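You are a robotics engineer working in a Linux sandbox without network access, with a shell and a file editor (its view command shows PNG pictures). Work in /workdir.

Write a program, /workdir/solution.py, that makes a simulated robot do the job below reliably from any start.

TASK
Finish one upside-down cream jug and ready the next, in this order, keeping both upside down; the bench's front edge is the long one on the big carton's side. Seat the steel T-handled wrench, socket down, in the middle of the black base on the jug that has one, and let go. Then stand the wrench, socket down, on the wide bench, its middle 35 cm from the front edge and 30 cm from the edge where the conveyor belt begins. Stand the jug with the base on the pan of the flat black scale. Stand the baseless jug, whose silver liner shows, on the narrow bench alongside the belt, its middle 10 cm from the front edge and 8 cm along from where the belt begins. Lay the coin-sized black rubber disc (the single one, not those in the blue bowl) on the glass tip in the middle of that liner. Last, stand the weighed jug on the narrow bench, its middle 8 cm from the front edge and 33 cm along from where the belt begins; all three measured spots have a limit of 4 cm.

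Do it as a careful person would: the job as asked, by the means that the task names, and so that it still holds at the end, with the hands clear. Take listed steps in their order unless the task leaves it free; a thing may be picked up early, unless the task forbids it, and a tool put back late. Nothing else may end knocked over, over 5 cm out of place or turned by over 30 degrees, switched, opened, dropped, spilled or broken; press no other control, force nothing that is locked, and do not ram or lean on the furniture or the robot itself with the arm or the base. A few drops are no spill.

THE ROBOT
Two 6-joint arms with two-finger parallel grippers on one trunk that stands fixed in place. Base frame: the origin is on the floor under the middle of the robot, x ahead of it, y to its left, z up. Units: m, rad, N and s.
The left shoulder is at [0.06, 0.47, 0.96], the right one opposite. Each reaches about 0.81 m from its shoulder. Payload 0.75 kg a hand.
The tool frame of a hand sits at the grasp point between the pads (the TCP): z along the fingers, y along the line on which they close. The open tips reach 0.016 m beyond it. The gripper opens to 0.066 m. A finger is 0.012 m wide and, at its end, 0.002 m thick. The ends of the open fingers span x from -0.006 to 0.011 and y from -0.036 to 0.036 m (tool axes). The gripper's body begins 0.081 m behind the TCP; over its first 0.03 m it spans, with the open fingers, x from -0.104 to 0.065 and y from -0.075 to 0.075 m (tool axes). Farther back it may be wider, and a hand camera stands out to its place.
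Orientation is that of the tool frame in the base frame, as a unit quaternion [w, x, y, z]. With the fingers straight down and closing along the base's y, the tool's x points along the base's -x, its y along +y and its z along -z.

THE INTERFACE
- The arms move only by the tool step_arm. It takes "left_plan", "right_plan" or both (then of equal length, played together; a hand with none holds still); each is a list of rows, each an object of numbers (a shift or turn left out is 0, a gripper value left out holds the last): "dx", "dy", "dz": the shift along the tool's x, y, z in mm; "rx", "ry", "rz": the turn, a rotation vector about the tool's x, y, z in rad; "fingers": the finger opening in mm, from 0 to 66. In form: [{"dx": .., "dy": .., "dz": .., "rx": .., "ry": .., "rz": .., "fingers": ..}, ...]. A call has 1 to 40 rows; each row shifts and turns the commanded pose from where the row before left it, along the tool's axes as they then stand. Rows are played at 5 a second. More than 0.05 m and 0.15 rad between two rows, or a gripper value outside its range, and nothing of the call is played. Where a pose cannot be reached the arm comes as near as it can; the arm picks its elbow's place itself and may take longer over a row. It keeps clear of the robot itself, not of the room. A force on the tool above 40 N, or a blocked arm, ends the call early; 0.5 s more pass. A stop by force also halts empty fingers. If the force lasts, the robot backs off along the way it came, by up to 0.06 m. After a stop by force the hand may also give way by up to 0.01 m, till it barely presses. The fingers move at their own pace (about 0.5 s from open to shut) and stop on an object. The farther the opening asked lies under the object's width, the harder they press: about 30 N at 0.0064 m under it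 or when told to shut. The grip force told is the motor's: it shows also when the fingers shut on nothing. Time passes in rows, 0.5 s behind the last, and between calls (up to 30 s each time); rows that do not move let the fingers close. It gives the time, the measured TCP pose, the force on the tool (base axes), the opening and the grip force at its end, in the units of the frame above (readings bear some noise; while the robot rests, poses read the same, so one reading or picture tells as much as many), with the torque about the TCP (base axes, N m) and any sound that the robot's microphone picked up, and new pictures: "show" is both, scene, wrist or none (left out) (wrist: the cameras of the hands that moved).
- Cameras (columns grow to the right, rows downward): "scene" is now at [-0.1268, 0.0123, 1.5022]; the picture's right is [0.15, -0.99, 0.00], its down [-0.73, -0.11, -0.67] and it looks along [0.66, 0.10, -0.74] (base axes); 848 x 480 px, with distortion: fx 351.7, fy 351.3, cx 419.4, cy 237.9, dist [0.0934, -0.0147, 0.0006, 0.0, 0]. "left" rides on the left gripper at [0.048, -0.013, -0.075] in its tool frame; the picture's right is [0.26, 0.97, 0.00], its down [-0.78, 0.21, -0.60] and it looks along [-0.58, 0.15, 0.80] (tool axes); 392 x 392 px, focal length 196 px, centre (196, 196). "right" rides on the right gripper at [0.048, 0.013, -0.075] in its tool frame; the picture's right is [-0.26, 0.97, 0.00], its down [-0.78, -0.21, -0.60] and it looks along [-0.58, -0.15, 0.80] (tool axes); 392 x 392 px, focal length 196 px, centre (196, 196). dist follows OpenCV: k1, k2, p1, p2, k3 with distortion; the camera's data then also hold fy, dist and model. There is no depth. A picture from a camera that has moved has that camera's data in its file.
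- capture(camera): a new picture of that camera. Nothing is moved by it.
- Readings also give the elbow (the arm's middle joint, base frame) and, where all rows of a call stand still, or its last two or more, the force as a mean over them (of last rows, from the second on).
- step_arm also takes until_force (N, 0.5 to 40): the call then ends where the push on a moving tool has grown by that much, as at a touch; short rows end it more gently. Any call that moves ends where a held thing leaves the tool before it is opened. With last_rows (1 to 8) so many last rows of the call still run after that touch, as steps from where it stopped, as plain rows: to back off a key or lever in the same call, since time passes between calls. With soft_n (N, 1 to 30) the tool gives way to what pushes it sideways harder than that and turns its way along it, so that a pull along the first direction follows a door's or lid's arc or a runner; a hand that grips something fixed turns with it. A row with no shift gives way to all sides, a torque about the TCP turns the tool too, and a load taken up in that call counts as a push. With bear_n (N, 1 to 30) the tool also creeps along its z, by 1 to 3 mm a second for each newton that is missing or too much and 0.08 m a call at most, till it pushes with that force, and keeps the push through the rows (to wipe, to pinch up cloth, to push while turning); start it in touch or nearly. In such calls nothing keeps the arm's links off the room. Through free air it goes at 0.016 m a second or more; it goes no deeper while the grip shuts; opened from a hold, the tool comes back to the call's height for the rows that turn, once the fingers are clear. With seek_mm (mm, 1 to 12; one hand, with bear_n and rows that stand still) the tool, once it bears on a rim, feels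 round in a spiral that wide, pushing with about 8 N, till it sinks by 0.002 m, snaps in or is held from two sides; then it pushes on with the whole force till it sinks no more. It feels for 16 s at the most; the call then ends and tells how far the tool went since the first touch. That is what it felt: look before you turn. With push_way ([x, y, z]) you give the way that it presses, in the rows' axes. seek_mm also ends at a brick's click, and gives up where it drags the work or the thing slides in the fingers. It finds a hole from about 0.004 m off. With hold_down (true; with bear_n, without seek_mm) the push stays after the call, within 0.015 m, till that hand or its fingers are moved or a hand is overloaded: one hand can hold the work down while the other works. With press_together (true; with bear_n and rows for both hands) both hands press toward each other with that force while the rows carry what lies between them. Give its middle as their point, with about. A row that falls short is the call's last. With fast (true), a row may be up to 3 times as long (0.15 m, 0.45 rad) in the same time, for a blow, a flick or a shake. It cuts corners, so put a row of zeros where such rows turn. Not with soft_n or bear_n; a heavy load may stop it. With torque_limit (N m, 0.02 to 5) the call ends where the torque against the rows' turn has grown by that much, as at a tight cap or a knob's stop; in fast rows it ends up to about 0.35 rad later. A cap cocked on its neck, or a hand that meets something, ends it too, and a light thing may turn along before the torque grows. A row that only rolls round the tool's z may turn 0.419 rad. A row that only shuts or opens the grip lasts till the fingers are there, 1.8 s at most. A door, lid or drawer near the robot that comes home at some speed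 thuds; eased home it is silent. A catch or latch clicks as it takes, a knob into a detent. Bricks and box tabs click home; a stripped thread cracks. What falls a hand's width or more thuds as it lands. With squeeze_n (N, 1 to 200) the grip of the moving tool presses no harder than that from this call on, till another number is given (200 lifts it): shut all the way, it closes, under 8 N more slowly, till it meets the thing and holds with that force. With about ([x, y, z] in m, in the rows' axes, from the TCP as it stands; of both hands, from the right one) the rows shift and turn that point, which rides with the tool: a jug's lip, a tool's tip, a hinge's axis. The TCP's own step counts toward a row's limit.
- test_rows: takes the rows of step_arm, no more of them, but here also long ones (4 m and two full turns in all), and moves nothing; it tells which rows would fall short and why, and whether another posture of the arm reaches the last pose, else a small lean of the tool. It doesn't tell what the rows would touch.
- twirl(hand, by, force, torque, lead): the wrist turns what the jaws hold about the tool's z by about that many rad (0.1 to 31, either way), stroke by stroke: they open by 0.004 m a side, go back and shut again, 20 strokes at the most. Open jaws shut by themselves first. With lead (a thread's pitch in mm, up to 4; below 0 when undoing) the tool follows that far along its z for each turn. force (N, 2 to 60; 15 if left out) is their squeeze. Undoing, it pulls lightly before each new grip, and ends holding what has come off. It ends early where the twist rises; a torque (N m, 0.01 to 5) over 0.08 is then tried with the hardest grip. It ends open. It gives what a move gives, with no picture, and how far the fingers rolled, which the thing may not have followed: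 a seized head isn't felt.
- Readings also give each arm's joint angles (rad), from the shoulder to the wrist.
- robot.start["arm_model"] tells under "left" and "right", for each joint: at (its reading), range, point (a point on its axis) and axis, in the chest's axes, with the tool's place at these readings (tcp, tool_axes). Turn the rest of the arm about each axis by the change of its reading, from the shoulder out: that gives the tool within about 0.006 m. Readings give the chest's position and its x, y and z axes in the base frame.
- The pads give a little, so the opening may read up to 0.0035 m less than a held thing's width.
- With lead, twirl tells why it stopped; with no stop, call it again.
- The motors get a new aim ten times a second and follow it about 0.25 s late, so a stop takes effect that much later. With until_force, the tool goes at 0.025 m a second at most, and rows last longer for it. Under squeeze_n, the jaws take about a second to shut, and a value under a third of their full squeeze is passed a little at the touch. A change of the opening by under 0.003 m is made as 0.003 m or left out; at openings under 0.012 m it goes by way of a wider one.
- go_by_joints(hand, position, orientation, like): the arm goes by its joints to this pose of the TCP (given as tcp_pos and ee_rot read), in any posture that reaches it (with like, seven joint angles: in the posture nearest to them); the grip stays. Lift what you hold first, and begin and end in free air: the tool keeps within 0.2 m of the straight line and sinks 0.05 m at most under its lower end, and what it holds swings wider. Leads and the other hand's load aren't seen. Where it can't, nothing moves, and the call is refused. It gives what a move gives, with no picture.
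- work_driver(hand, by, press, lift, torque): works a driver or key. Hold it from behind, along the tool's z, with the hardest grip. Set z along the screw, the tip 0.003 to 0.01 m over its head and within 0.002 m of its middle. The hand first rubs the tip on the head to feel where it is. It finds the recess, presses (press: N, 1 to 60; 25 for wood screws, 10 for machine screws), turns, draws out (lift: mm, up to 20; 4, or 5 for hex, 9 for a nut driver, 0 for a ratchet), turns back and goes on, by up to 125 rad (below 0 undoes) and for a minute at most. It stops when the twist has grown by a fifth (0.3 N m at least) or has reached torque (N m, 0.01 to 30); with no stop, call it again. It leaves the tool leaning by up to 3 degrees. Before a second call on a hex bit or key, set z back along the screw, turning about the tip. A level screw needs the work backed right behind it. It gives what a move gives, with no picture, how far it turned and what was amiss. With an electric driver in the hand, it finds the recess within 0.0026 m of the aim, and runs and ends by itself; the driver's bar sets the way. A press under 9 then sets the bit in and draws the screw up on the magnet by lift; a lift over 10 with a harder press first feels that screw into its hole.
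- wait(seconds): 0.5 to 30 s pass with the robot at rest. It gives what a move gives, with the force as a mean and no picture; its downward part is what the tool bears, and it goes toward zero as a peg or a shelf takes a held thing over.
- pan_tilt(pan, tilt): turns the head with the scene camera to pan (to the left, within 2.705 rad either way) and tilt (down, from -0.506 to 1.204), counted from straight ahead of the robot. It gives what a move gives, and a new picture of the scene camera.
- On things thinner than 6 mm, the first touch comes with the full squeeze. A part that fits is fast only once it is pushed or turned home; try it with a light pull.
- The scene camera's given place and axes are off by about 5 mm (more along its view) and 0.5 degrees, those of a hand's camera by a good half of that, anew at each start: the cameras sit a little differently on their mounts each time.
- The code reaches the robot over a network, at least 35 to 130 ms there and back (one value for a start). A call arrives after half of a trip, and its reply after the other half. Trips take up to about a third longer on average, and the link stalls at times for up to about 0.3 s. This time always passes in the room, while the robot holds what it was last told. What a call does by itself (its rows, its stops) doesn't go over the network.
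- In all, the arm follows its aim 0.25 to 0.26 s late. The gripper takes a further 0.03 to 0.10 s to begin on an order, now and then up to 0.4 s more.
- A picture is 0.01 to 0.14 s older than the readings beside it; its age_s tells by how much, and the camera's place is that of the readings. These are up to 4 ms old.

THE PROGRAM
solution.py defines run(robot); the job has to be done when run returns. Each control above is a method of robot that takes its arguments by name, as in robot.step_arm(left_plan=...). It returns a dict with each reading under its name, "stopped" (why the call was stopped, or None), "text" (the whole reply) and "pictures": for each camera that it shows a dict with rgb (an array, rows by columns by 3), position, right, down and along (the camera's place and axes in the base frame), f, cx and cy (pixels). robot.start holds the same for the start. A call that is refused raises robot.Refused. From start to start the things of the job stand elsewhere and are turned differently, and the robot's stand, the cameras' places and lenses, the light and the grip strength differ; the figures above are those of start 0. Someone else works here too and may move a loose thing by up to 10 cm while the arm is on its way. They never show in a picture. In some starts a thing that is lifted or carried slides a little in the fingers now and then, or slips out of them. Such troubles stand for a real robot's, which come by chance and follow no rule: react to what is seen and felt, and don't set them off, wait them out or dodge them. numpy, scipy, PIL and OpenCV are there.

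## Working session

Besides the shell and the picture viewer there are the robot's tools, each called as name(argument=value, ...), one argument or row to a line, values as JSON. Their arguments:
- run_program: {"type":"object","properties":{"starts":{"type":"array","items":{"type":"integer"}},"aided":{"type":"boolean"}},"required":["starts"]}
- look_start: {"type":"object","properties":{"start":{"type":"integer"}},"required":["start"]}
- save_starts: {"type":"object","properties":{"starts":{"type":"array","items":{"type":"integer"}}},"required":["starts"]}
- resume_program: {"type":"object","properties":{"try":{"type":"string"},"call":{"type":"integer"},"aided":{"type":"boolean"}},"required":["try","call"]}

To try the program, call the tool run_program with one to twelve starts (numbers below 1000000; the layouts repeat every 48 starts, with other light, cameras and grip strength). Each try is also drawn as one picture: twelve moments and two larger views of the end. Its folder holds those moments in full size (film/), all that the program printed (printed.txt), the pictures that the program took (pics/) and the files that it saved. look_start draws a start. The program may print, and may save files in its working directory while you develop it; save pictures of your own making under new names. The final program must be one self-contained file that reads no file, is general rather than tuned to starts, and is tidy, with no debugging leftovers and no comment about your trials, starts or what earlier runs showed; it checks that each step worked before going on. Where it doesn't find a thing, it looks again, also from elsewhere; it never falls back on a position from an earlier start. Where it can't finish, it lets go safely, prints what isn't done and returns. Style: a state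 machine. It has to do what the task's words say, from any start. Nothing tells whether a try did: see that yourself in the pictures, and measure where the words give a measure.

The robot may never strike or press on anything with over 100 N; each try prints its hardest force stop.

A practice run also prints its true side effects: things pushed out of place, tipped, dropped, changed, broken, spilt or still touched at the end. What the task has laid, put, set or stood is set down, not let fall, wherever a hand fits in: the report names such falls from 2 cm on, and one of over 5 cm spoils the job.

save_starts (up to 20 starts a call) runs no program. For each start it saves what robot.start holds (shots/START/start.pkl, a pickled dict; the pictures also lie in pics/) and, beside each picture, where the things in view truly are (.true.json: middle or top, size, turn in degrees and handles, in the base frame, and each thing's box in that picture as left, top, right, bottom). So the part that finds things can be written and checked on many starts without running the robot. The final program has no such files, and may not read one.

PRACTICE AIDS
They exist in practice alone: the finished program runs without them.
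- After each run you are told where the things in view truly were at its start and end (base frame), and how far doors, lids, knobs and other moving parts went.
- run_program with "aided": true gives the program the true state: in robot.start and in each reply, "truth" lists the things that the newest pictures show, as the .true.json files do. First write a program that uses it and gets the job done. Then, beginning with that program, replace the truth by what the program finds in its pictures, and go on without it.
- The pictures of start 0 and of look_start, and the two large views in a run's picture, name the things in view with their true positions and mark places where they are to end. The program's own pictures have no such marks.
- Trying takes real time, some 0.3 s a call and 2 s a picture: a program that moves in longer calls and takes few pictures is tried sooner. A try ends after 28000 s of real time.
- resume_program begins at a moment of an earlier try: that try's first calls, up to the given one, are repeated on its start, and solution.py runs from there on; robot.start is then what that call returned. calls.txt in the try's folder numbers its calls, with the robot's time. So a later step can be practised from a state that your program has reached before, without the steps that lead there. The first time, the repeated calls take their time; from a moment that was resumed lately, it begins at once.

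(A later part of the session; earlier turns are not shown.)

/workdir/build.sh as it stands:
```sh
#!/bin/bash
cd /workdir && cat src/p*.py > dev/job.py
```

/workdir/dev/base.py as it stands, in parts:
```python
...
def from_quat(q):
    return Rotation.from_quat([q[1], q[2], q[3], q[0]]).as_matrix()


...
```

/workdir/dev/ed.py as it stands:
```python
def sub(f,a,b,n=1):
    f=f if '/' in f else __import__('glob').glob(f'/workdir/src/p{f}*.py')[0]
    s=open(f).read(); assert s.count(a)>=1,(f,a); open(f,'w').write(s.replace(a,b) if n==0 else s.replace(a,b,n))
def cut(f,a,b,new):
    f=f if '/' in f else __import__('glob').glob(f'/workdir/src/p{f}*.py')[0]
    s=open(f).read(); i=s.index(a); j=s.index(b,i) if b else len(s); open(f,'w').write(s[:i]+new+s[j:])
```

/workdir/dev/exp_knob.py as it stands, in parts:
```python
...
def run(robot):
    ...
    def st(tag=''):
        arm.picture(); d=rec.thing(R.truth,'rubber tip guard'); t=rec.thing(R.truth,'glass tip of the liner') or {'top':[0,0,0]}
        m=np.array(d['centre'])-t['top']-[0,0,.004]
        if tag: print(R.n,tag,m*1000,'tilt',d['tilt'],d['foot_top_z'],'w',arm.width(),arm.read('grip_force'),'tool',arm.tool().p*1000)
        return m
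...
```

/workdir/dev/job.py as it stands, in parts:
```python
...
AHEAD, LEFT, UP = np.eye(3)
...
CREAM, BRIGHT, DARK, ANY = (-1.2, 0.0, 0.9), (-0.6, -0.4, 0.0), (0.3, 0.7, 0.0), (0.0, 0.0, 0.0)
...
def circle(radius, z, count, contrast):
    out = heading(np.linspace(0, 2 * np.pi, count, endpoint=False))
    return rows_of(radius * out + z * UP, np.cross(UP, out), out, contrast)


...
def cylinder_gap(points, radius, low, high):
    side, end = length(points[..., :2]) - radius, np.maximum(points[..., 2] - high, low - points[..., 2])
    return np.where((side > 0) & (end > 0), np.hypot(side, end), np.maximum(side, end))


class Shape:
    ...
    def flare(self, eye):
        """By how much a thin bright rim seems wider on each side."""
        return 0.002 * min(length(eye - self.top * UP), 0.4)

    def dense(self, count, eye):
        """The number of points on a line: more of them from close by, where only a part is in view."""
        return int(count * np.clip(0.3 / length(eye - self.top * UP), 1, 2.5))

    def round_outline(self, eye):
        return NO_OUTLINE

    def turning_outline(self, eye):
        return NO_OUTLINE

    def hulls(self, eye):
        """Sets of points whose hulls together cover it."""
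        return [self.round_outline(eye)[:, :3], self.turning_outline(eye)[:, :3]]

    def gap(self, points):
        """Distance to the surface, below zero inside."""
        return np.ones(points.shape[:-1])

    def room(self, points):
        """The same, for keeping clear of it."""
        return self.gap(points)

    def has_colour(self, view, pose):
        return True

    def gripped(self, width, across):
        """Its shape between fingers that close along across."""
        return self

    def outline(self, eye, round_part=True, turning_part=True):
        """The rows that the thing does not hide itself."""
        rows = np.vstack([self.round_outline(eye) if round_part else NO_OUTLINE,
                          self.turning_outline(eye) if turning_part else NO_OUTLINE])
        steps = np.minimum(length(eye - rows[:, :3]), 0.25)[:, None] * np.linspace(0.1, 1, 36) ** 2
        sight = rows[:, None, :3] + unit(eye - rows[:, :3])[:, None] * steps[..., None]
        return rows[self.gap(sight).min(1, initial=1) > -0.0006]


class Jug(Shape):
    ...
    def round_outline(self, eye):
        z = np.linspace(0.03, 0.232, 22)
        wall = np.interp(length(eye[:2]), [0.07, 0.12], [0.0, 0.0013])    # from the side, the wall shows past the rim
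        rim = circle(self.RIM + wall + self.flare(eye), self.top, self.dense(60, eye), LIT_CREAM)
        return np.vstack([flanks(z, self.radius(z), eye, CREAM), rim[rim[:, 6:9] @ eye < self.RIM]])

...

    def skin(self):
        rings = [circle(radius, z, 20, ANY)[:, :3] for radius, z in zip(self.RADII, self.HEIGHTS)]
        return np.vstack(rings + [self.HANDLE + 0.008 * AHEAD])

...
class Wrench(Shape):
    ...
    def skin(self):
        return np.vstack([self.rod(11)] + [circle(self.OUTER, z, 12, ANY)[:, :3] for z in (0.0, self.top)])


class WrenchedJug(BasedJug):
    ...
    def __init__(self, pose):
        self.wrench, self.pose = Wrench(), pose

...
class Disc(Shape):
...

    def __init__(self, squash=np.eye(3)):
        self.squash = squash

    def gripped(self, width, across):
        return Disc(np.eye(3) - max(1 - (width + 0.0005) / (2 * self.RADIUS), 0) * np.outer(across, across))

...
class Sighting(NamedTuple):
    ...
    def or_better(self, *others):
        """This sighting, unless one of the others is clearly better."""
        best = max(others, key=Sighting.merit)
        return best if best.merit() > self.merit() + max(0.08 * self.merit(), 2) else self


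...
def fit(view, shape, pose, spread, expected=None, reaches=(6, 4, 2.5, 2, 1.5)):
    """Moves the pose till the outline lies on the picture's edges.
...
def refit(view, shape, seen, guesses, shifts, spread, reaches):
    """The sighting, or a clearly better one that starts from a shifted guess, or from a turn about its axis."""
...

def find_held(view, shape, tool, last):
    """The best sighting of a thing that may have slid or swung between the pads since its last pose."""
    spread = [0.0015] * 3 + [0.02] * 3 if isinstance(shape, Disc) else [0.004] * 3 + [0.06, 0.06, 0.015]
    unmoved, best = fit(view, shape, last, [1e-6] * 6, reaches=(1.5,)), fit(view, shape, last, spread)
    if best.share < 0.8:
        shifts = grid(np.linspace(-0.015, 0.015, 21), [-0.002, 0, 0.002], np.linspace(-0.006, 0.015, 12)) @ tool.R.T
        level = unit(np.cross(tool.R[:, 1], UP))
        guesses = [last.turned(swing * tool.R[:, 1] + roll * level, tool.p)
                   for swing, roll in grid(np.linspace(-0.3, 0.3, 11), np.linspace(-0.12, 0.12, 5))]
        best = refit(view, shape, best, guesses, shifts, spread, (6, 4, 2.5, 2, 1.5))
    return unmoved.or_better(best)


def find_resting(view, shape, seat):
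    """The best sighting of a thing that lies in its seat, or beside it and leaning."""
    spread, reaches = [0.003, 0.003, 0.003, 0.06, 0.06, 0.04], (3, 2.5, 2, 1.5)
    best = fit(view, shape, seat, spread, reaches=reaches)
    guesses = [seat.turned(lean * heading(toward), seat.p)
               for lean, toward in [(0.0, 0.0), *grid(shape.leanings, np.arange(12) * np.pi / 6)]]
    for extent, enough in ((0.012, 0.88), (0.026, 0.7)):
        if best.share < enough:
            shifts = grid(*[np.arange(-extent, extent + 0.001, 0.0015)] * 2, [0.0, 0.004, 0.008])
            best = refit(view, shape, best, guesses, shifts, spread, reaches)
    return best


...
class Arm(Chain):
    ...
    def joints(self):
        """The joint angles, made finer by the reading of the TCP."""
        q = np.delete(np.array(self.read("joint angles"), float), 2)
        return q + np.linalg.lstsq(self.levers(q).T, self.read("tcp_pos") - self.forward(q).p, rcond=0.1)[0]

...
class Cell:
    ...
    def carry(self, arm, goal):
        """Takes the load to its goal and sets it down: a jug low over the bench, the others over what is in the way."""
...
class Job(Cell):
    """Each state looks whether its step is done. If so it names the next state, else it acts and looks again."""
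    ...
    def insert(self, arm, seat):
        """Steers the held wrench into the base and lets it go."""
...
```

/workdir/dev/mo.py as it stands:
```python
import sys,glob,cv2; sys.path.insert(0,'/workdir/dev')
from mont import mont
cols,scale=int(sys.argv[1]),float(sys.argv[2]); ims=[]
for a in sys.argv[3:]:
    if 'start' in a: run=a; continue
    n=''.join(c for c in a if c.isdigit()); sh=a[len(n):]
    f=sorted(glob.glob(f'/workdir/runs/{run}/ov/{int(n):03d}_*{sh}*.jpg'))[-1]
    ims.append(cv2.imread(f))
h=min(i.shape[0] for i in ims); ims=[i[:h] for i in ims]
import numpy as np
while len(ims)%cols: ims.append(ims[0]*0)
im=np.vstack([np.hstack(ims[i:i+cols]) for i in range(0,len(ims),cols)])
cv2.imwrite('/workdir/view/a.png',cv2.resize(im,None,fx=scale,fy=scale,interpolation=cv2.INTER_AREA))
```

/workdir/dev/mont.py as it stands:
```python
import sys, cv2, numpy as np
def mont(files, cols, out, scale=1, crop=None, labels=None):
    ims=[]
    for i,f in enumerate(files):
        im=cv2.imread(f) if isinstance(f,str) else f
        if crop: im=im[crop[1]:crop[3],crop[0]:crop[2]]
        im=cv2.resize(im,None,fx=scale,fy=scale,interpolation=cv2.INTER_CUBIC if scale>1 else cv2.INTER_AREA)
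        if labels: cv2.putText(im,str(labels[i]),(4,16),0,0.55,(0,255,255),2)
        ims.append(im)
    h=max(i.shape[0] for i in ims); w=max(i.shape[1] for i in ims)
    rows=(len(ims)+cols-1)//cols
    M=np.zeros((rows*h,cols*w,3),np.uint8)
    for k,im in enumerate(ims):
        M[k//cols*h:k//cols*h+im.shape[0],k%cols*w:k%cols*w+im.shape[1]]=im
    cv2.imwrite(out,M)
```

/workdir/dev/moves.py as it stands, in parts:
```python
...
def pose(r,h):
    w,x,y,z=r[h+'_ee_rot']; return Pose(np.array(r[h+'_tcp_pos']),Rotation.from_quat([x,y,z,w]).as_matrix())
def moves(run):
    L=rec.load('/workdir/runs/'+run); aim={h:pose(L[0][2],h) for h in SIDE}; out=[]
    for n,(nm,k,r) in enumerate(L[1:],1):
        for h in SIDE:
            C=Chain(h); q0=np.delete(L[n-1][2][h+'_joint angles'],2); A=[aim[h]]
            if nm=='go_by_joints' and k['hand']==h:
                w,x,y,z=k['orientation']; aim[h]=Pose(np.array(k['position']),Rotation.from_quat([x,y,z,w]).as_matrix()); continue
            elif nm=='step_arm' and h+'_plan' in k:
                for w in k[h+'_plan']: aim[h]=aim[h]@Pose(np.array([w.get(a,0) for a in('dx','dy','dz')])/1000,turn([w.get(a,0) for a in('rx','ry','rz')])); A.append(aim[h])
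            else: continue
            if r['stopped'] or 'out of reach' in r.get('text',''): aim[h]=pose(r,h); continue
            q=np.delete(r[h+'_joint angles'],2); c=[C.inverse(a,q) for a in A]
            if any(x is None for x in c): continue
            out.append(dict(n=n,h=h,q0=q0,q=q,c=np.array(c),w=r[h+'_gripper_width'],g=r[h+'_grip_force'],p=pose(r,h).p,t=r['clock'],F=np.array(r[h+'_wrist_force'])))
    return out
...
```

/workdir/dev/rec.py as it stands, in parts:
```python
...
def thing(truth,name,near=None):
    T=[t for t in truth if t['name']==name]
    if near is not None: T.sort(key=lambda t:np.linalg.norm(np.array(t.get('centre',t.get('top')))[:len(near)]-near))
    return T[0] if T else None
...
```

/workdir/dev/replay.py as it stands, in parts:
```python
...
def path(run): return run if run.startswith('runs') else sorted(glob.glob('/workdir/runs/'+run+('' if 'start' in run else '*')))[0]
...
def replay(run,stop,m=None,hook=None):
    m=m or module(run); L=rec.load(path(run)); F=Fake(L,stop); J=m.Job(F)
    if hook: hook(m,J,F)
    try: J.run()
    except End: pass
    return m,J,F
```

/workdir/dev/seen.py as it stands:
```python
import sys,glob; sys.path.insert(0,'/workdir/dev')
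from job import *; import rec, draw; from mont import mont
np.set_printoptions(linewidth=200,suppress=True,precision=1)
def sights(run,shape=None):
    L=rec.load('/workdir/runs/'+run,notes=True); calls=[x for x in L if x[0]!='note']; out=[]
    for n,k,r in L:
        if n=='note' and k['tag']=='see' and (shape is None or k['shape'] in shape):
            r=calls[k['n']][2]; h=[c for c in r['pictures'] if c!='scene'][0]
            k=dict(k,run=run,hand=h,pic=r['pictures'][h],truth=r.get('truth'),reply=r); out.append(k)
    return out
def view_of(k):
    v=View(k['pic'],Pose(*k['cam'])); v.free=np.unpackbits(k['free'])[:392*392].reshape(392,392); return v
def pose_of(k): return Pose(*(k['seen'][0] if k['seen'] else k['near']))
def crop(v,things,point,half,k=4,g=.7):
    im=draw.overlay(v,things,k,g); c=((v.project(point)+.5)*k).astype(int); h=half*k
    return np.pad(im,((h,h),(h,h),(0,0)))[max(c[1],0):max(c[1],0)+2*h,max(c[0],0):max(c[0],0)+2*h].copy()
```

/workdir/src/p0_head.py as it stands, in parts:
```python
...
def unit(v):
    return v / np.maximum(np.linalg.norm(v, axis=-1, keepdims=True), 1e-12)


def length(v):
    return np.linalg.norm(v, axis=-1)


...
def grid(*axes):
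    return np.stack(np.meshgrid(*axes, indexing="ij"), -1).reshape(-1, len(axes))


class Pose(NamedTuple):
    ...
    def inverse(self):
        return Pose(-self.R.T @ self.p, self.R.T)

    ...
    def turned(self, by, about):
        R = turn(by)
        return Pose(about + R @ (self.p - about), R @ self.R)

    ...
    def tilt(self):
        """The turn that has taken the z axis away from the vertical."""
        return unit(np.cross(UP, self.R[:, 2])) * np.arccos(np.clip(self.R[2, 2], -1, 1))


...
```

```bash
cd /workdir; cp -r src src_bak_0730; PYTHONPATH=dev python3 - <<'E'
from ed import *
cut('1',"    def round_outline(self, eye):\n        rim = circle(self.RADIUS - self.flare(eye), 0.0","    def skin(self):\n        return circle(self.RADIUS, 0.0, 6",'''    def round_outline(self, eye):
        rim = circle(self.RADIUS - self.flare(eye), 0.0, self.dense(32, eye), DARK)
        facing, close = rim[:, 6:9] @ unit(eye * [1, 1, 0]), length(eye) < 0.21
        rim[facing < 0, 2] = self.EDGE
        rim[(facing > 0.4) & close, 9:] = ANY    # on the liner, its darker mirror image lies on this side
        knob = circle(self.KNOB, self.HEIGHT, 24, np.negative(DARK))
        behind = eye + (knob[:, :3] - eye) * (eye[2] - self.EDGE) / max(eye[2] - self.HEIGHT, 1e-3)
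        near, free = knob[:, 6:9] @ eye > 0, length(behind[:, :2]) > self.RADIUS
        knob[~near, 9:] = DARK
        rows = np.vstack([rim, knob[(near | free) & close]])
        rows[:, :3], rows[:, 3:6] = rows[:, :3] @ self.squash, rows[:, 3:6] @ self.squash
        return rows

    def gap(self, points):
        return cylinder_gap(points @ np.linalg.inv(self.squash), self.KNOB + 0.0008, 0.0, self.HEIGHT)

    def room(self, points):
        return np.ones(points.shape[:-1])

''')
cut('2',"def find_held(","def find_resting(",'''def find_held(view, shape, tool, last):
    """The best sighting of a thing that may have slid or swung between the pads since its last pose."""
    is_disc = isinstance(shape, Disc)
    spread = [0.0015] * 3 + [0.03] * 3 if is_disc else [0.004] * 3 + [0.06, 0.06, 0.015]
    pivot, swing, slide = (last.p, 0.6, 0.004) if is_disc else (tool.p, 0.3, 0.015)
    unmoved, best = fit(view, shape, last, [1e-6] * 6, reaches=(1.5,)), fit(view, shape, last, spread)
    if best.share < 0.8:
        shifts = grid(np.linspace(-1, 1, 21), [-0.13, 0, 0.13], np.linspace(-0.4, 1, 12)) * slide @ tool.R.T
        level = unit(np.cross(tool.R[:, 1], UP))
        guesses = [last.turned(by * tool.R[:, 1] + roll * level, pivot)
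                   for by, roll in grid(np.linspace(-swing, swing, 11), np.linspace(-0.12, 0.12, 5))]
        best = refit(view, shape, best, guesses, shifts, spread, (3, 2, 1.5) if is_disc else (6, 4, 2.5, 2, 1.5))
    return unmoved.or_better(best)


''')
E
./build.sh; cat > /tmp/hd.py <<'E'
import sys,time; sys.path.insert(0,'/workdir/dev')
from seen import *
ims=[]
for run in sys.argv[1:]:
    first=None; prev=None
    for k in sights(run,['Disc']):
        if k['how']!='held': first=None; continue
        v=view_of(k); r=k['reply']; h=k['hand']; q=r[h+'_ee_rot']; Rm=Rotation.from_quat(np.roll(q,-1)).as_matrix()
        tool=Pose(np.array(r[h+'_tcp_pos']),Rm); d=rec.thing(k['truth'],'rubber tip guard'); t=rec.thing(k['truth'],'glass tip of the liner')
        if not d: continue
        if first is None:
            if d['centre'][2]>.9: continue
            first=v.pose.inverse()@pose_of(k)
        last=v.pose@first; sh=Disc().gripped(r[h+'_gripper_width'],last.R.T@Rm[:,1])
        t0=time.time(); s=find_held(v,sh,tool,last)
        m=(np.array(d['centre'])-t['top'])*1000 if t else 0
        print(run,k['n'],f"old {k['seen'][1]:.2f} new {s.share:.2f}/{s.count} tilt {np.degrees(length(s.pose.tilt())):.0f} true {d['tilt']} d {(s.pose.p-last.p)*1000} at {m}")
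        if s.share<.7 or abs(np.degrees(length(s.pose.tilt()))-d['tilt'])>7: ims.append(crop(v,[(sh,s.pose)],s.pose.p,40,3)); cv2.putText(ims[-1],str(k['n']),(3,15),0,.5,(0,255,255))
if ims:
    ims=ims[:18]
    while len(ims)%6: ims.append(ims[0]*0)
    cv2.imwrite('/workdir/view/a.png',np.vstack([np.hstack(ims[i:i+6]) for i in range(0,len(ims),6)]))
E
./py /tmp/hd.py 026_start4 028_start12 028_start6 028_start2 > /tmp/o.txt; wc -l /tmp/o.txt; awk '{split($6,a,"/"); e=$8-$10; if (a[1]<0.75 || e>5 || e<-5) print}' /tmp/o.txt | cut -c5-120 | head -60
```

```text
44 /tmp/o.txt
start4 670 old 0.47 new 0.50/37 tilt 9 true 15 d [-1.1 -2.1  1.2] at [-1.  1.  8.]
start12 259 old 0.75 new 0.64/52 tilt 1 true 1 d [-0. -0. -0.] at [0. 0. 5.]
start6 268 old 0.47 new 0.55/44 tilt 41 true 25 d [ 2.1  3.7 -4.1] at [ 2.  3. 10.]
start6 303 old 0.51 new 0.52/41 tilt 27 true 26 d [ 1.4  2.7 -2.7] at [1. 2. 9.]
start6 318 old 0.43 new 0.49/39 tilt 40 true 25 d [ 1.8  4.  -4.2] at [ 3.  4. 10.]
start6 360 old 0.55 new 0.53/41 tilt 27 true 25 d [ 1.9  4.3 -3.4] at [ 1.  1. 10.]
start6 391 old 0.46 new 0.44/34 tilt 40 true 25 d [ 0.7  4.5 -3. ] at [ 3.  3. 10.]
start2 243 old 0.60 new 0.51/39 tilt 14 true 12 d [-0.4 -0.4 -1.2] at [0. 0. 7.]
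```

View /workdir/view/a.png

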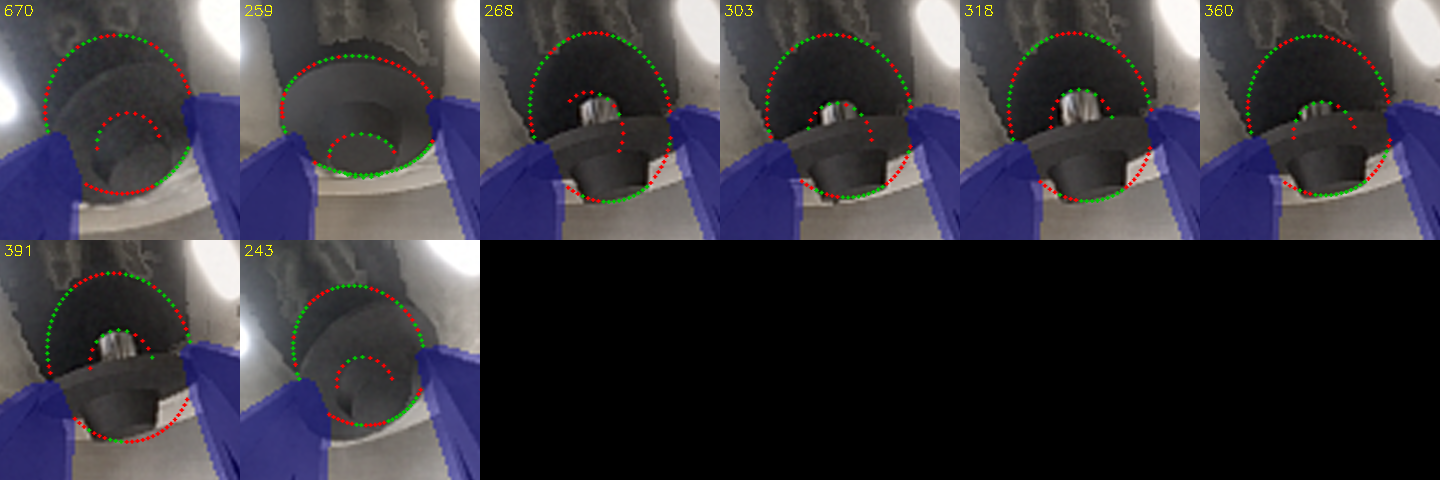

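```bash
cd /workdir; cut -c5-120 /tmp/o.txt | awk '$10>4'
```

```text
start4 635 old 0.86 new 0.88/66 tilt 7 true 6 d [-0.4 -0.4  0.5] at [-28. -82. 153.]
start4 670 old 0.47 new 0.50/37 tilt 9 true 15 d [-1.1 -2.1  1.2] at [-1.  1.  8.]
start6 197 old 0.79 new 0.82/63 tilt 8 true 8 d [-0.  -0.1  0.3] at [-21. -80. 170.]
start6 240 old 0.85 new 0.80/63 tilt 8 true 7 d [-0.1 -0.5  1.2] at [0. 0. 5.]
start6 268 old 0.47 new 0.55/44 tilt 41 true 25 d [ 2.1  3.7 -4.1] at [ 2.  3. 10.]
start6 271 old 0.59 new 0.86/50 tilt 24 true 24 d [0.9 1.3 4.3] at [ 4.  2. 21.]
start6 289 old 0.53 new 0.85/52 tilt 23 true 25 d [1.3 2.2 3.6] at [ 2.  2. 23.]
start6 303 old 0.51 new 0.52/41 tilt 27 true 26 d [ 1.4  2.7 -2.7] at [1. 2. 9.]
start6 306 old 0.55 new 0.84/51 tilt 22 true 24 d [1.4 2.3 3.6] at [ 3.  4. 21.]
start6 318 old 0.43 new 0.49/39 tilt 40 true 25 d [ 1.8  4.  -4.2] at [ 3.  4. 10.]
start6 321 old 0.49 new 0.86/50 tilt 23 true 24 d [0.9 1.3 4.3] at [ 1.  3. 22.]
start6 345 old 0.62 new 0.83/49 tilt 23 true 24 d [0.9 1.3 4.2] at [ 0.  2. 24.]
start6 360 old 0.55 new 0.53/41 tilt 27 true 25 d [ 1.9  4.3 -3.4] at [ 1.  1. 10.]
start6 363 old 0.55 new 0.78/47 tilt 22 true 24 d [1.2 2.1 3.8] at [ 4.  1. 21.]
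start6 369 old 0.53 new 0.82/50 tilt 22 true 24 d [1.4 2.1 3.7] at [ 3.  2. 21.]
start6 391 old 0.46 new 0.44/34 tilt 40 true 25 d [ 0.7  4.5 -3. ] at [ 3.  3. 10.]
start2 185 old 0.90 new 0.90/71 tilt 8 true 7 d [ 0. -0.  0.] at [-40. -87. 151.]
start2 207 old 0.56 new 0.77/59 tilt 7 true 7 d [0.5 0.1 0.8] at [-1.  1.  5.]
start2 210 old 0.89 new 0.90/65 tilt 8 true 7 d [-1.1 -1.4  2.3] at [ 0.  1. 20.]
start2 243 old 0.60 new 0.51/39 tilt 14 true 12 d [-0.4 -0.4 -1.2] at [0. 0. 7.]
```

```bash
cd /workdir; PYTHONPATH=dev python3 - <<'E'
from ed import *
sub('1','''    def __init__(self, squash=np.eye(3)):
        self.squash = squash
''','''    def __init__(self, squash=np.eye(3), near_rim=ANY):
        self.squash, self.near_rim = squash, near_rim

    def in_seat(self):
        """On the liner, its darker mirror image borders on the near rim."""
        return Disc(self.squash, np.negative(DARK))
''')
sub('1','''        rim[(facing > 0.4) & close, 9:] = ANY    # on the liner, its darker mirror image lies on this side
''','''        rim[(facing > 0.4) & close, 9:] = self.near_rim
''')
sub('1','''    def outline(self, eye, round_part=True, turning_part=True):
        """The rows that''','''    def in_seat(self):
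        """Its shape as it looks on its jug."""
        return self

    def outline(self, eye, round_part=True, turning_part=True):
        """The rows that''')
sub('/tmp/hd.py',"        t0=time.time();","        if not (t and d['centre'][2]-t['top'][2]<.0125): continue\n        sh=sh.in_seat()\n        t0=time.time();")
sub('/tmp/hd.py',"if s.share<.7 or","if s.share<1.7 or")
E
./build.sh; ./py /tmp/hd.py 024_start4 026_start4 028_start12 028_start6 028_start2 | cut -c5-120
```

```text
start4 188 old 0.93 new 0.56/41 tilt 2 true 2 d [-0.2 -0.6  0.4] at [ -42. -173. -190.]
start4 206 old 0.57 new 0.63/42 tilt 15 true 18 d [1.1 0.8 2.5] at [ 0.  3. 10.]
start4 632 old 0.88 new 0.62/46 tilt 5 true 2 d [ 0.3  1.1 -0.4] at [ -52. -232. -190.]
start4 670 old 0.47 new 0.50/37 tilt 6 true 15 d [ 0.7  3.1 -2. ] at [-1.  1.  8.]
start12 231 old 0.89 new 0.71/58 tilt 5 true 2 d [ 1.6  3.9 -2.8] at [  -5. -173. -188.]
start12 259 old 0.75 new 0.66/55 tilt 1 true 1 d [ 1.3  2.3 -1.8] at [0. 0. 5.]
start6 195 old 0.86 new 0.67/51 tilt 7 true 0 d [-0.1 -0.1  0.9] at [ -12. -183. -191.]
start6 240 old 0.85 new 0.77/59 tilt 5 true 7 d [ 0.3  0.5 -0. ] at [0. 0. 5.]
start6 268 old 0.47 new 0.68/39 tilt 24 true 25 d [1.1 1.  4.3] at [ 2.  3. 10.]
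start6 303 old 0.51 new 0.71/42 tilt 23 true 26 d [1.3 2.2 3.5] at [1. 2. 9.]
start6 318 old 0.43 new 0.73/43 tilt 22 true 25 d [1.6 2.1 3.6] at [ 3.  4. 10.]
start6 360 old 0.55 new 0.72/42 tilt 24 true 25 d [1.  1.2 4.2] at [ 1.  1. 10.]
start6 391 old 0.46 new 0.62/39 tilt 23 true 25 d [1.6 2.2 3.9] at [ 3.  3. 10.]
start2 183 old 0.89 new 0.65/52 tilt 5 true 2 d [ 1.4  4.  -2.7] at [  -7. -175. -190.]
start2 207 old 0.56 new 0.77/59 tilt 7 true 7 d [ 0.2 -0.2  1.1] at [-1.  1.  5.]
start2 243 old 0.60 new 0.44/31 tilt 7 true 12 d [-0.7 -0.2  2.1] at [0. 0. 7.]
```

View /workdir/view/a.png

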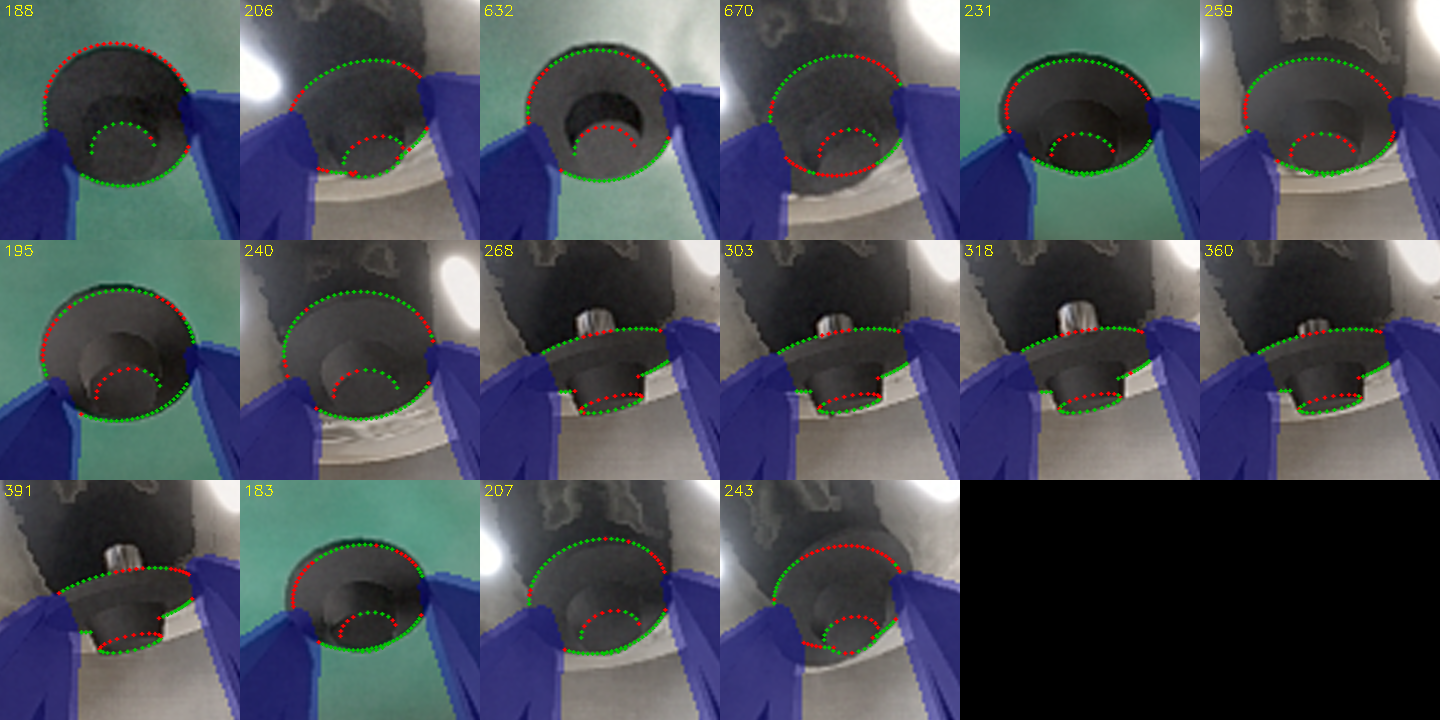

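```bash
cd /workdir; tail -n +253 runs/028_start6/out.txt | grep -v ' S ' | grep -v 'held H\|check_load\|H Baseless\|compare\|inch' | cut -c1-210 | head -50
```

```text
  #396 rest H Disc 0.76/58 [387.4 -78.4 950. ] yaw -0.5 tilt [-18.9   3. ] d [0.3 0.4 8.3]
  #400 rest H Disc 0.86/55 [386.3 -74.3 948.6] yaw -2.0 tilt [-18.4   9.3] d [0.9 4.2 6.2]
  #395-400 is_seated False true [0.9 2.4 5. ] t22 dyaw -40.0 cpu 1.5
  #402-402 choose right z [0.15, 0.0, -0.99] p [389.3 -76.  966. ] q [53.6 27.5 69.5 -9.2 76.4  6.5] dyaw -0 q [51.6 14.1 95.  -6.9 44.2 10.3] cpu 0.0
  #407-413 straddle_disc [ 0.1  2.3 -0.3] cpu 0.2
  #402-414 take w 23.4 off [ 1.2  9.1 -1. ] skew [-1.9  1.4  0.6] held-nominal [0.2 0.1 0.9] cpu 2.6
Trouble with the disc: the baseless is not where it was.
Trouble with the disc: the baseless is not where it was.
  #526-527 by_joints [ 39.3 -34.  155.3  36.1 -10.5 -29.4] [ 38.9 -34.6 154.7  37.8  -9.9 -30.6] t 762.4 cpu 0.0
Trouble while laying the disc on the glass tip: the baseless is not where it was.
#534 let_go t=777.0 
Trouble while laying the disc on the glass tip: a hand is not free.
#534 let_go t=777.0 
Trouble while laying the disc on the glass tip: a hand is not free.
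#534 let_go t=777.0 
Trouble while laying the disc on the glass tip: a hand is not free.
#534 let_go t=777.0 
Trouble while laying the disc on the glass tip: a hand is not free.
#534 let_go t=777.0 
Trouble while laying the disc on the glass tip: a hand is not free.
#534 let_go t=777.0 
Trouble while laying the disc on the glass tip: a hand is not free.
#534 let_go t=777.0 
Trouble while laying the disc on the glass tip: a hand is not free.
#534 let_go t=777.0 
Trouble while laying the disc on the glass tip: a hand is not free.
#534 let_go t=777.0 
Trouble while laying the disc on the glass tip: a hand is not free.
#534 let_go t=777.0 
Trouble while laying the disc on the glass tip: a hand is not free.
#534 let_go t=777.0 
  #534-537 touch_down True lag [-0.5  2.   9.1] F [0.7, 0.8, 14.5] cpu 0.0
  #541-542 by_joints [ 40.1 -14.5 129.4  25.5  12.9 -26.7] [ 40.4 -13.8 130.1  24.6  12.4 -25.9] t 788.6 cpu 0.0
Not done: laying the disc on the glass tip; standing the weighed jug on the narrow bench; making sure that all still stands.
calls 543 clock 792.1
```

```bash
cd /workdir; grep -n '' runs/028_start6/out.txt | awk -F: '$1>=253' | grep -A40 '#50[0-9]-' | tail -32 | cut -c1-170; ./py dev/mo.py 3 0.6 028_start6 525Base 533Base 531Base
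```

```text
339:  #513 find S Wrench 0.76/136 [637.1 282.3 721. ] yaw 71.4 tilt [-0.  0.] d [-0.8 -0.2  1. ]
340:  #515 held H Disc 0.76/60 [ 329.1 -156.4 1070.1] yaw 0.0 tilt [-12.   12.4] d [ 9.1  9.4 -8. ]
341:  #515-515 check_load w 23.4 rubber t [ 316. -173. 1080.] y-92 t15 z1.071 cpu 0.6
342:  #515 find H BaselessJug 0.81/101 [385.2 -77.8 719.5] yaw -9.7 tilt [-0.7 -1.1] d [-6.5 -1.5 -0.1]
343:  #514-515 compare est [-49.6 -83.  127.6] [-11.2  13.6   1.6] true [-72.1 -93.6 133. ] t15 dyaw -41.0 cpu 1.2
344:  #517 held H Disc 0.80/63 [377.5 -71.3 986.5] yaw 0.1 tilt [0. 0.] d [ 0.  0. -0.]
345:  #517-517 check_load w 23.4 rubber t [371. -87. 999.] y-96 t6 z0.993 cpu 0.0
346:  #517 find H BaselessJug 0.63/115 [364.5 -91.9 710.6] yaw -9.7 tilt [-1.7  1.2] d [ -8.6 -11.2  -9. ]
347:  #516-517 compare est [ 7.8 13.2 53.1] [0.  0.  0.2] true [-17.1  -7.6  52. ] t6 dyaw -45.0 cpu 0.2
348:  #520 held H Disc 0.41/37 [371.4 -84.3 968.7] yaw -0.6 tilt [ 4.9 -6.7] d [ 0.6 -2.  15.8]
349:  #520-520 check_load w 23.4  cpu 0.6
350:  #520 find H BaselessJug NONE near [369.7 -84.5 710.5] 
351:Trouble with the disc: the baseless is not where it was.
352:  #525 find S Bench 0.57/96 [300.4 -11.1 720. ] yaw 0.1 tilt [-0. -0.] d [ 0.2 -0.7  0. ]
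353:  #525 find S BasedJug 0.67/128 [ 538.8 -223.3  737.3] yaw 67.6 tilt [-0.   0.1] d [ 0.9 -0.1 -0.7]
354:  #525 find S BaselessJug 0.67/85 [384.3 -85.6 722.1] yaw -9.5 tilt [-0.2  0.1] d [-1.4  0.8  2.1]
355:  #525 find S Stack 0.85/70 [ 477.7 -524.2  698.7] yaw 0.0 tilt [-0.1 -0. ] d [ 18.  -15.7 -21.3]
356:  #525 find S Wrench 0.75/134 [634.3 281.2 723.5] yaw 71.5 tilt [0. 0.] d [-3.7 -1.5  3.5]
357:  #526-527 by_joints [ 39.3 -34.  155.3  36.1 -10.5 -29.4] [ 38.9 -34.6 154.7  37.8  -9.9 -30.6] t 762.4 cpu 0.0
358:  #529 held H Disc 0.82/71 [ 293.7 -191.8 1005.8] yaw -0.2 tilt [11.  -9.6] d [6.3 4.2 2.9]
359:  #529-529 check_load w 23.4 rubber t [ 273. -211. 1002.] y-93 t11 z0.994 cpu 0.6
360:  #529 find H BaselessJug 0.57/60 [380.4 -80.4 720.1] yaw -5.0 tilt [-1.2 -0.9] d [6.6 8.9 9.5]
361:  #528-529 compare est [ -82.  -117.2   61.7] [11.7 -9.2 -4. ] true [-115.1 -131.6   55. ] t11 dyaw -42.0 cpu 1.8
362:  #531 held H Disc 0.71/61 [377.1 -75.6 986.6] yaw 4.4 tilt [-0.1 -0.4] d [-0.5  0.3 -0. ]
363:  #531-531 check_load w 23.4 rubber t [357. -93. 994.] y-88 t3 z0.988 cpu 0.6
364:  #531 find H BaselessJug 0.58/126 [382.2 -84.  717.4] yaw -5.0 tilt [-0.4  0.8] d [ 9.9 -7.9 -3.7]
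365:  #530-531 compare est [-8.5  6.8 46.2] [-0.1 -0.4 -0.1] true [-31.1 -13.6  47. ] t3 dyaw -37.0 cpu 0.7
366:  #534 held H Disc 0.41/35 [385.9 -82.7 965.3] yaw 4.8 tilt [1.5 1.3] d [ 1.6 -1.2 11.7]
367:  #534-534 check_load w 23.4 rubber t [ 366. -103.  958.] y-89 t4 z0.952 cpu 0.5
368:  #534 find H BaselessJug NONE near [385.6 -82.4 717.4] 
369:Trouble while laying the disc on the glass tip: the baseless is not where it was.
370:#534 let_go t=777.0 Traceback (most recent call last):
  File "/workdir/dev/mo.py", line 7, in <module>
    f=sorted(glob.glob(f'/workdir/runs/{run}/ov/{int(n):03d}_*{sh}*.jpg'))[-1]
      ~~~~~~~~~~~~~~~~~~~~~~~~~~~~~~~~~~~~~~~~~~~~~~~~~~~~~~~~~~~~~~~~~~~~^^^^
IndexError: list index out of range
```

View /workdir/view/a.png

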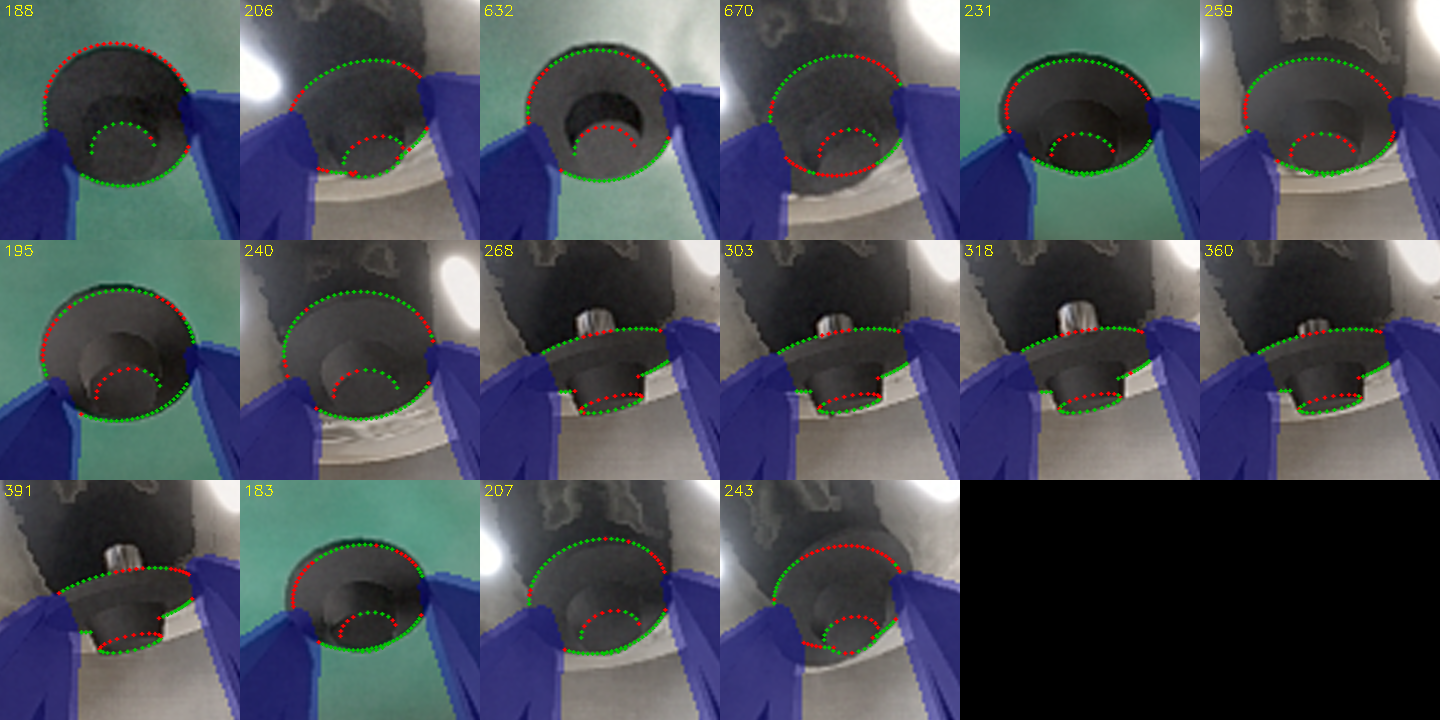

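```bash
cd /workdir; cat > /tmp/r.py <<'E'
import sys; sys.path.insert(0,'/workdir/dev')
from replay import *
def hook(m,J,F):
    f=m.Job.refuges
    def refuges(s,arm):
        r=f(s,arm); print(F.n,'refuges',[g.p for g in r], 'tool',arm.tool().p,arm.tool().R[:,2],'q',np.degrees(arm.joints()))
        for g in r:
            try: s.carry(arm,g)
            except m.Trouble as t: print(t)
        raise End
    m.Job.refuges=refuges
replay('028_start6',535,hook=hook)
E
./py /tmp/r.py | tail -5
```

```text
Trouble with the disc: the baseless is not where it was.
Trouble with the disc: the baseless is not where it was.
Trouble while laying the disc on the glass tip: the baseless is not where it was.
534 refuges [] tool [ 0.36  -0.108  0.966] [ 0.53   0.666 -0.525] q [ 51.9     1.532 128.112  21.716 -10.026 -18.908]
```

```bash
cd /workdir; cat > /tmp/dt.py <<'E'
import sys,time; sys.path.insert(0,'/workdir/dev')
from seen import *
for run in sys.argv[1:]:
    prev=None
    for k in sights(run,['Disc']):
        if k['how']!='find' or not k['seen']: prev=None; continue
        v=view_of(k); p=pose_of(k)
        if p.p[2]>.8: continue
        s=fit(v,Disc(),p,[.006,.006,.004,.15,.15,.05],reaches=(2,1.5,1.5,1.5))
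        dr=''
        if prev is not None and k['n']-prev[0]<6:
            mv=v.pose.p-prev[1]; d=s.pose.p-prev[2]
            if mv[2]<-.015: dr=f'drift-tilt {np.degrees(np.array([-d[1],d[0]])/-mv[2])} over {-mv[2]*1000:.0f}'
        print(run[4:],k['n'],f'dist {length(v.pose.p-p.p)*1000:.0f} old',np.degrees(p.tilt()[:2]),'new',np.degrees(s.pose.tilt()[:2]),f'{s.share:.2f}',dr)
        prev=(k['n'],v.pose.p,s.pose.p)
E
./py /tmp/dt.py 024_start4 026_start4 028_start12 028_start6 028_start2
```

```text
start4 166 dist 222 old [-0.4 -0.1] new [-1.1 -0.5] 1.00 
start4 168 dist 156 old [-0.4 -0.9] new [-0.6 -1.3] 1.00 drift-tilt [-1.1 -1.1] over 69
start4 170 dist 137 old [-0.8 -1.2] new [-1.2 -1.6] 1.00 drift-tilt [-0.2 -0.9] over 20
start4 175 dist 100 old [-1.3 -1.4] new [-1.4 -1.6] 0.99 drift-tilt [-0.9 -1.1] over 38
start4 180 dist 100 old [-1.5 -1.4] new [-1.6 -1.6] 1.00 
start4 185 dist 99 old [-1.6 -1.4] new [-1.6 -1.4] 0.95 
start4 612 dist 229 old [-0.6 -0.5] new [-2.3 -2.6] 1.00 
start4 620 dist 195 old [-0.8 -1.1] new [-1.4 -2.4] 1.00 
start4 622 dist 158 old [-1.4 -1.7] new [-2.2 -2.6] 1.00 drift-tilt [-2.6 -2.7] over 44
start4 624 dist 136 old [-1.7 -2.2] new [-2.3 -2.9] 1.00 drift-tilt [-3.4 -2.7] over 21
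start4 629 dist 101 old [-2.4 -1.9] new [-2.7 -2.1] 0.98 drift-tilt [-2.5 -2.1] over 34
start12 179 dist 221 old [0.5 0.8] new [1.1 2.2] 1.00 
start12 181 dist 159 old [1.3 1.3] new [1.7 1.8] 1.00 drift-tilt [-5.3  4.9] over 68
start12 183 dist 134 old [1.7 1.6] new [2.  1.9] 1.00 drift-tilt [0.8 7.8] over 19
start12 188 dist 99 old [2.2 1.9] new [2.4 2.1] 0.99 drift-tilt [1.  6.3] over 35
start12 196 dist 222 old [-0.   0.5] new [0.3 1.8] 1.00 
start12 198 dist 157 old [1.  0.9] new [1.4 1.1] 1.00 drift-tilt [-2.2  2.6] over 71
start12 200 dist 135 old [1.4 0.8] new [1.7 1. ] 1.00 drift-tilt [0.3 6.6] over 21
start12 205 dist 99 old [1.8 1.9] new [2.  2.1] 0.99 drift-tilt [1.9 2.3] over 37
start12 214 dist 220 old [0.7 0.6] new [1.6 1.3] 1.00 
start12 216 dist 159 old [1.4 1.2] new [1.9 1.7] 1.00 drift-tilt [-5.1  4.1] over 68
start12 218 dist 136 old [1.7 1.5] new [2. 2.] 1.00 drift-tilt [ 1.7 10.3] over 17
start12 223 dist 99 old [2.3 1.9] new [2.5 2.1] 1.00 drift-tilt [0.  6.8] over 36
start12 228 dist 97 old [2.2 2.1] new [2.3 2.2] 0.99 
start6 183 dist 216 old [-0.1  0.2] new [-0.4  0.7] 1.00 
start6 185 dist 155 old [0.3 0.5] new [0.5 0.8] 0.96 drift-tilt [-0.2  1.3] over 66
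start6 187 dist 135 old [-0.2  0.4] new [-0.2  0.7] 0.96 drift-tilt [2.2 1.8] over 19
start6 192 dist 98 old [-0.6  0.9] new [-0.6  1. ] 0.92 drift-tilt [0.8 2.1] over 39
start2 171 dist 222 old [-0.3  0.3] new [-0.5  1.1] 1.00 
start2 173 dist 163 old [-0.1  0.9] new [-0.1  1.1] 0.94 drift-tilt [-2.4  1.3] over 67
start2 175 dist 140 old [-0.1  0.8] new [-0.1  1. ] 0.95 drift-tilt [-1.5  2.8] over 19
start2 180 dist 104 old [-0.3  1.1] new [-0.4  1.3] 0.92 drift-tilt [-0.7  2. ] over 35
```

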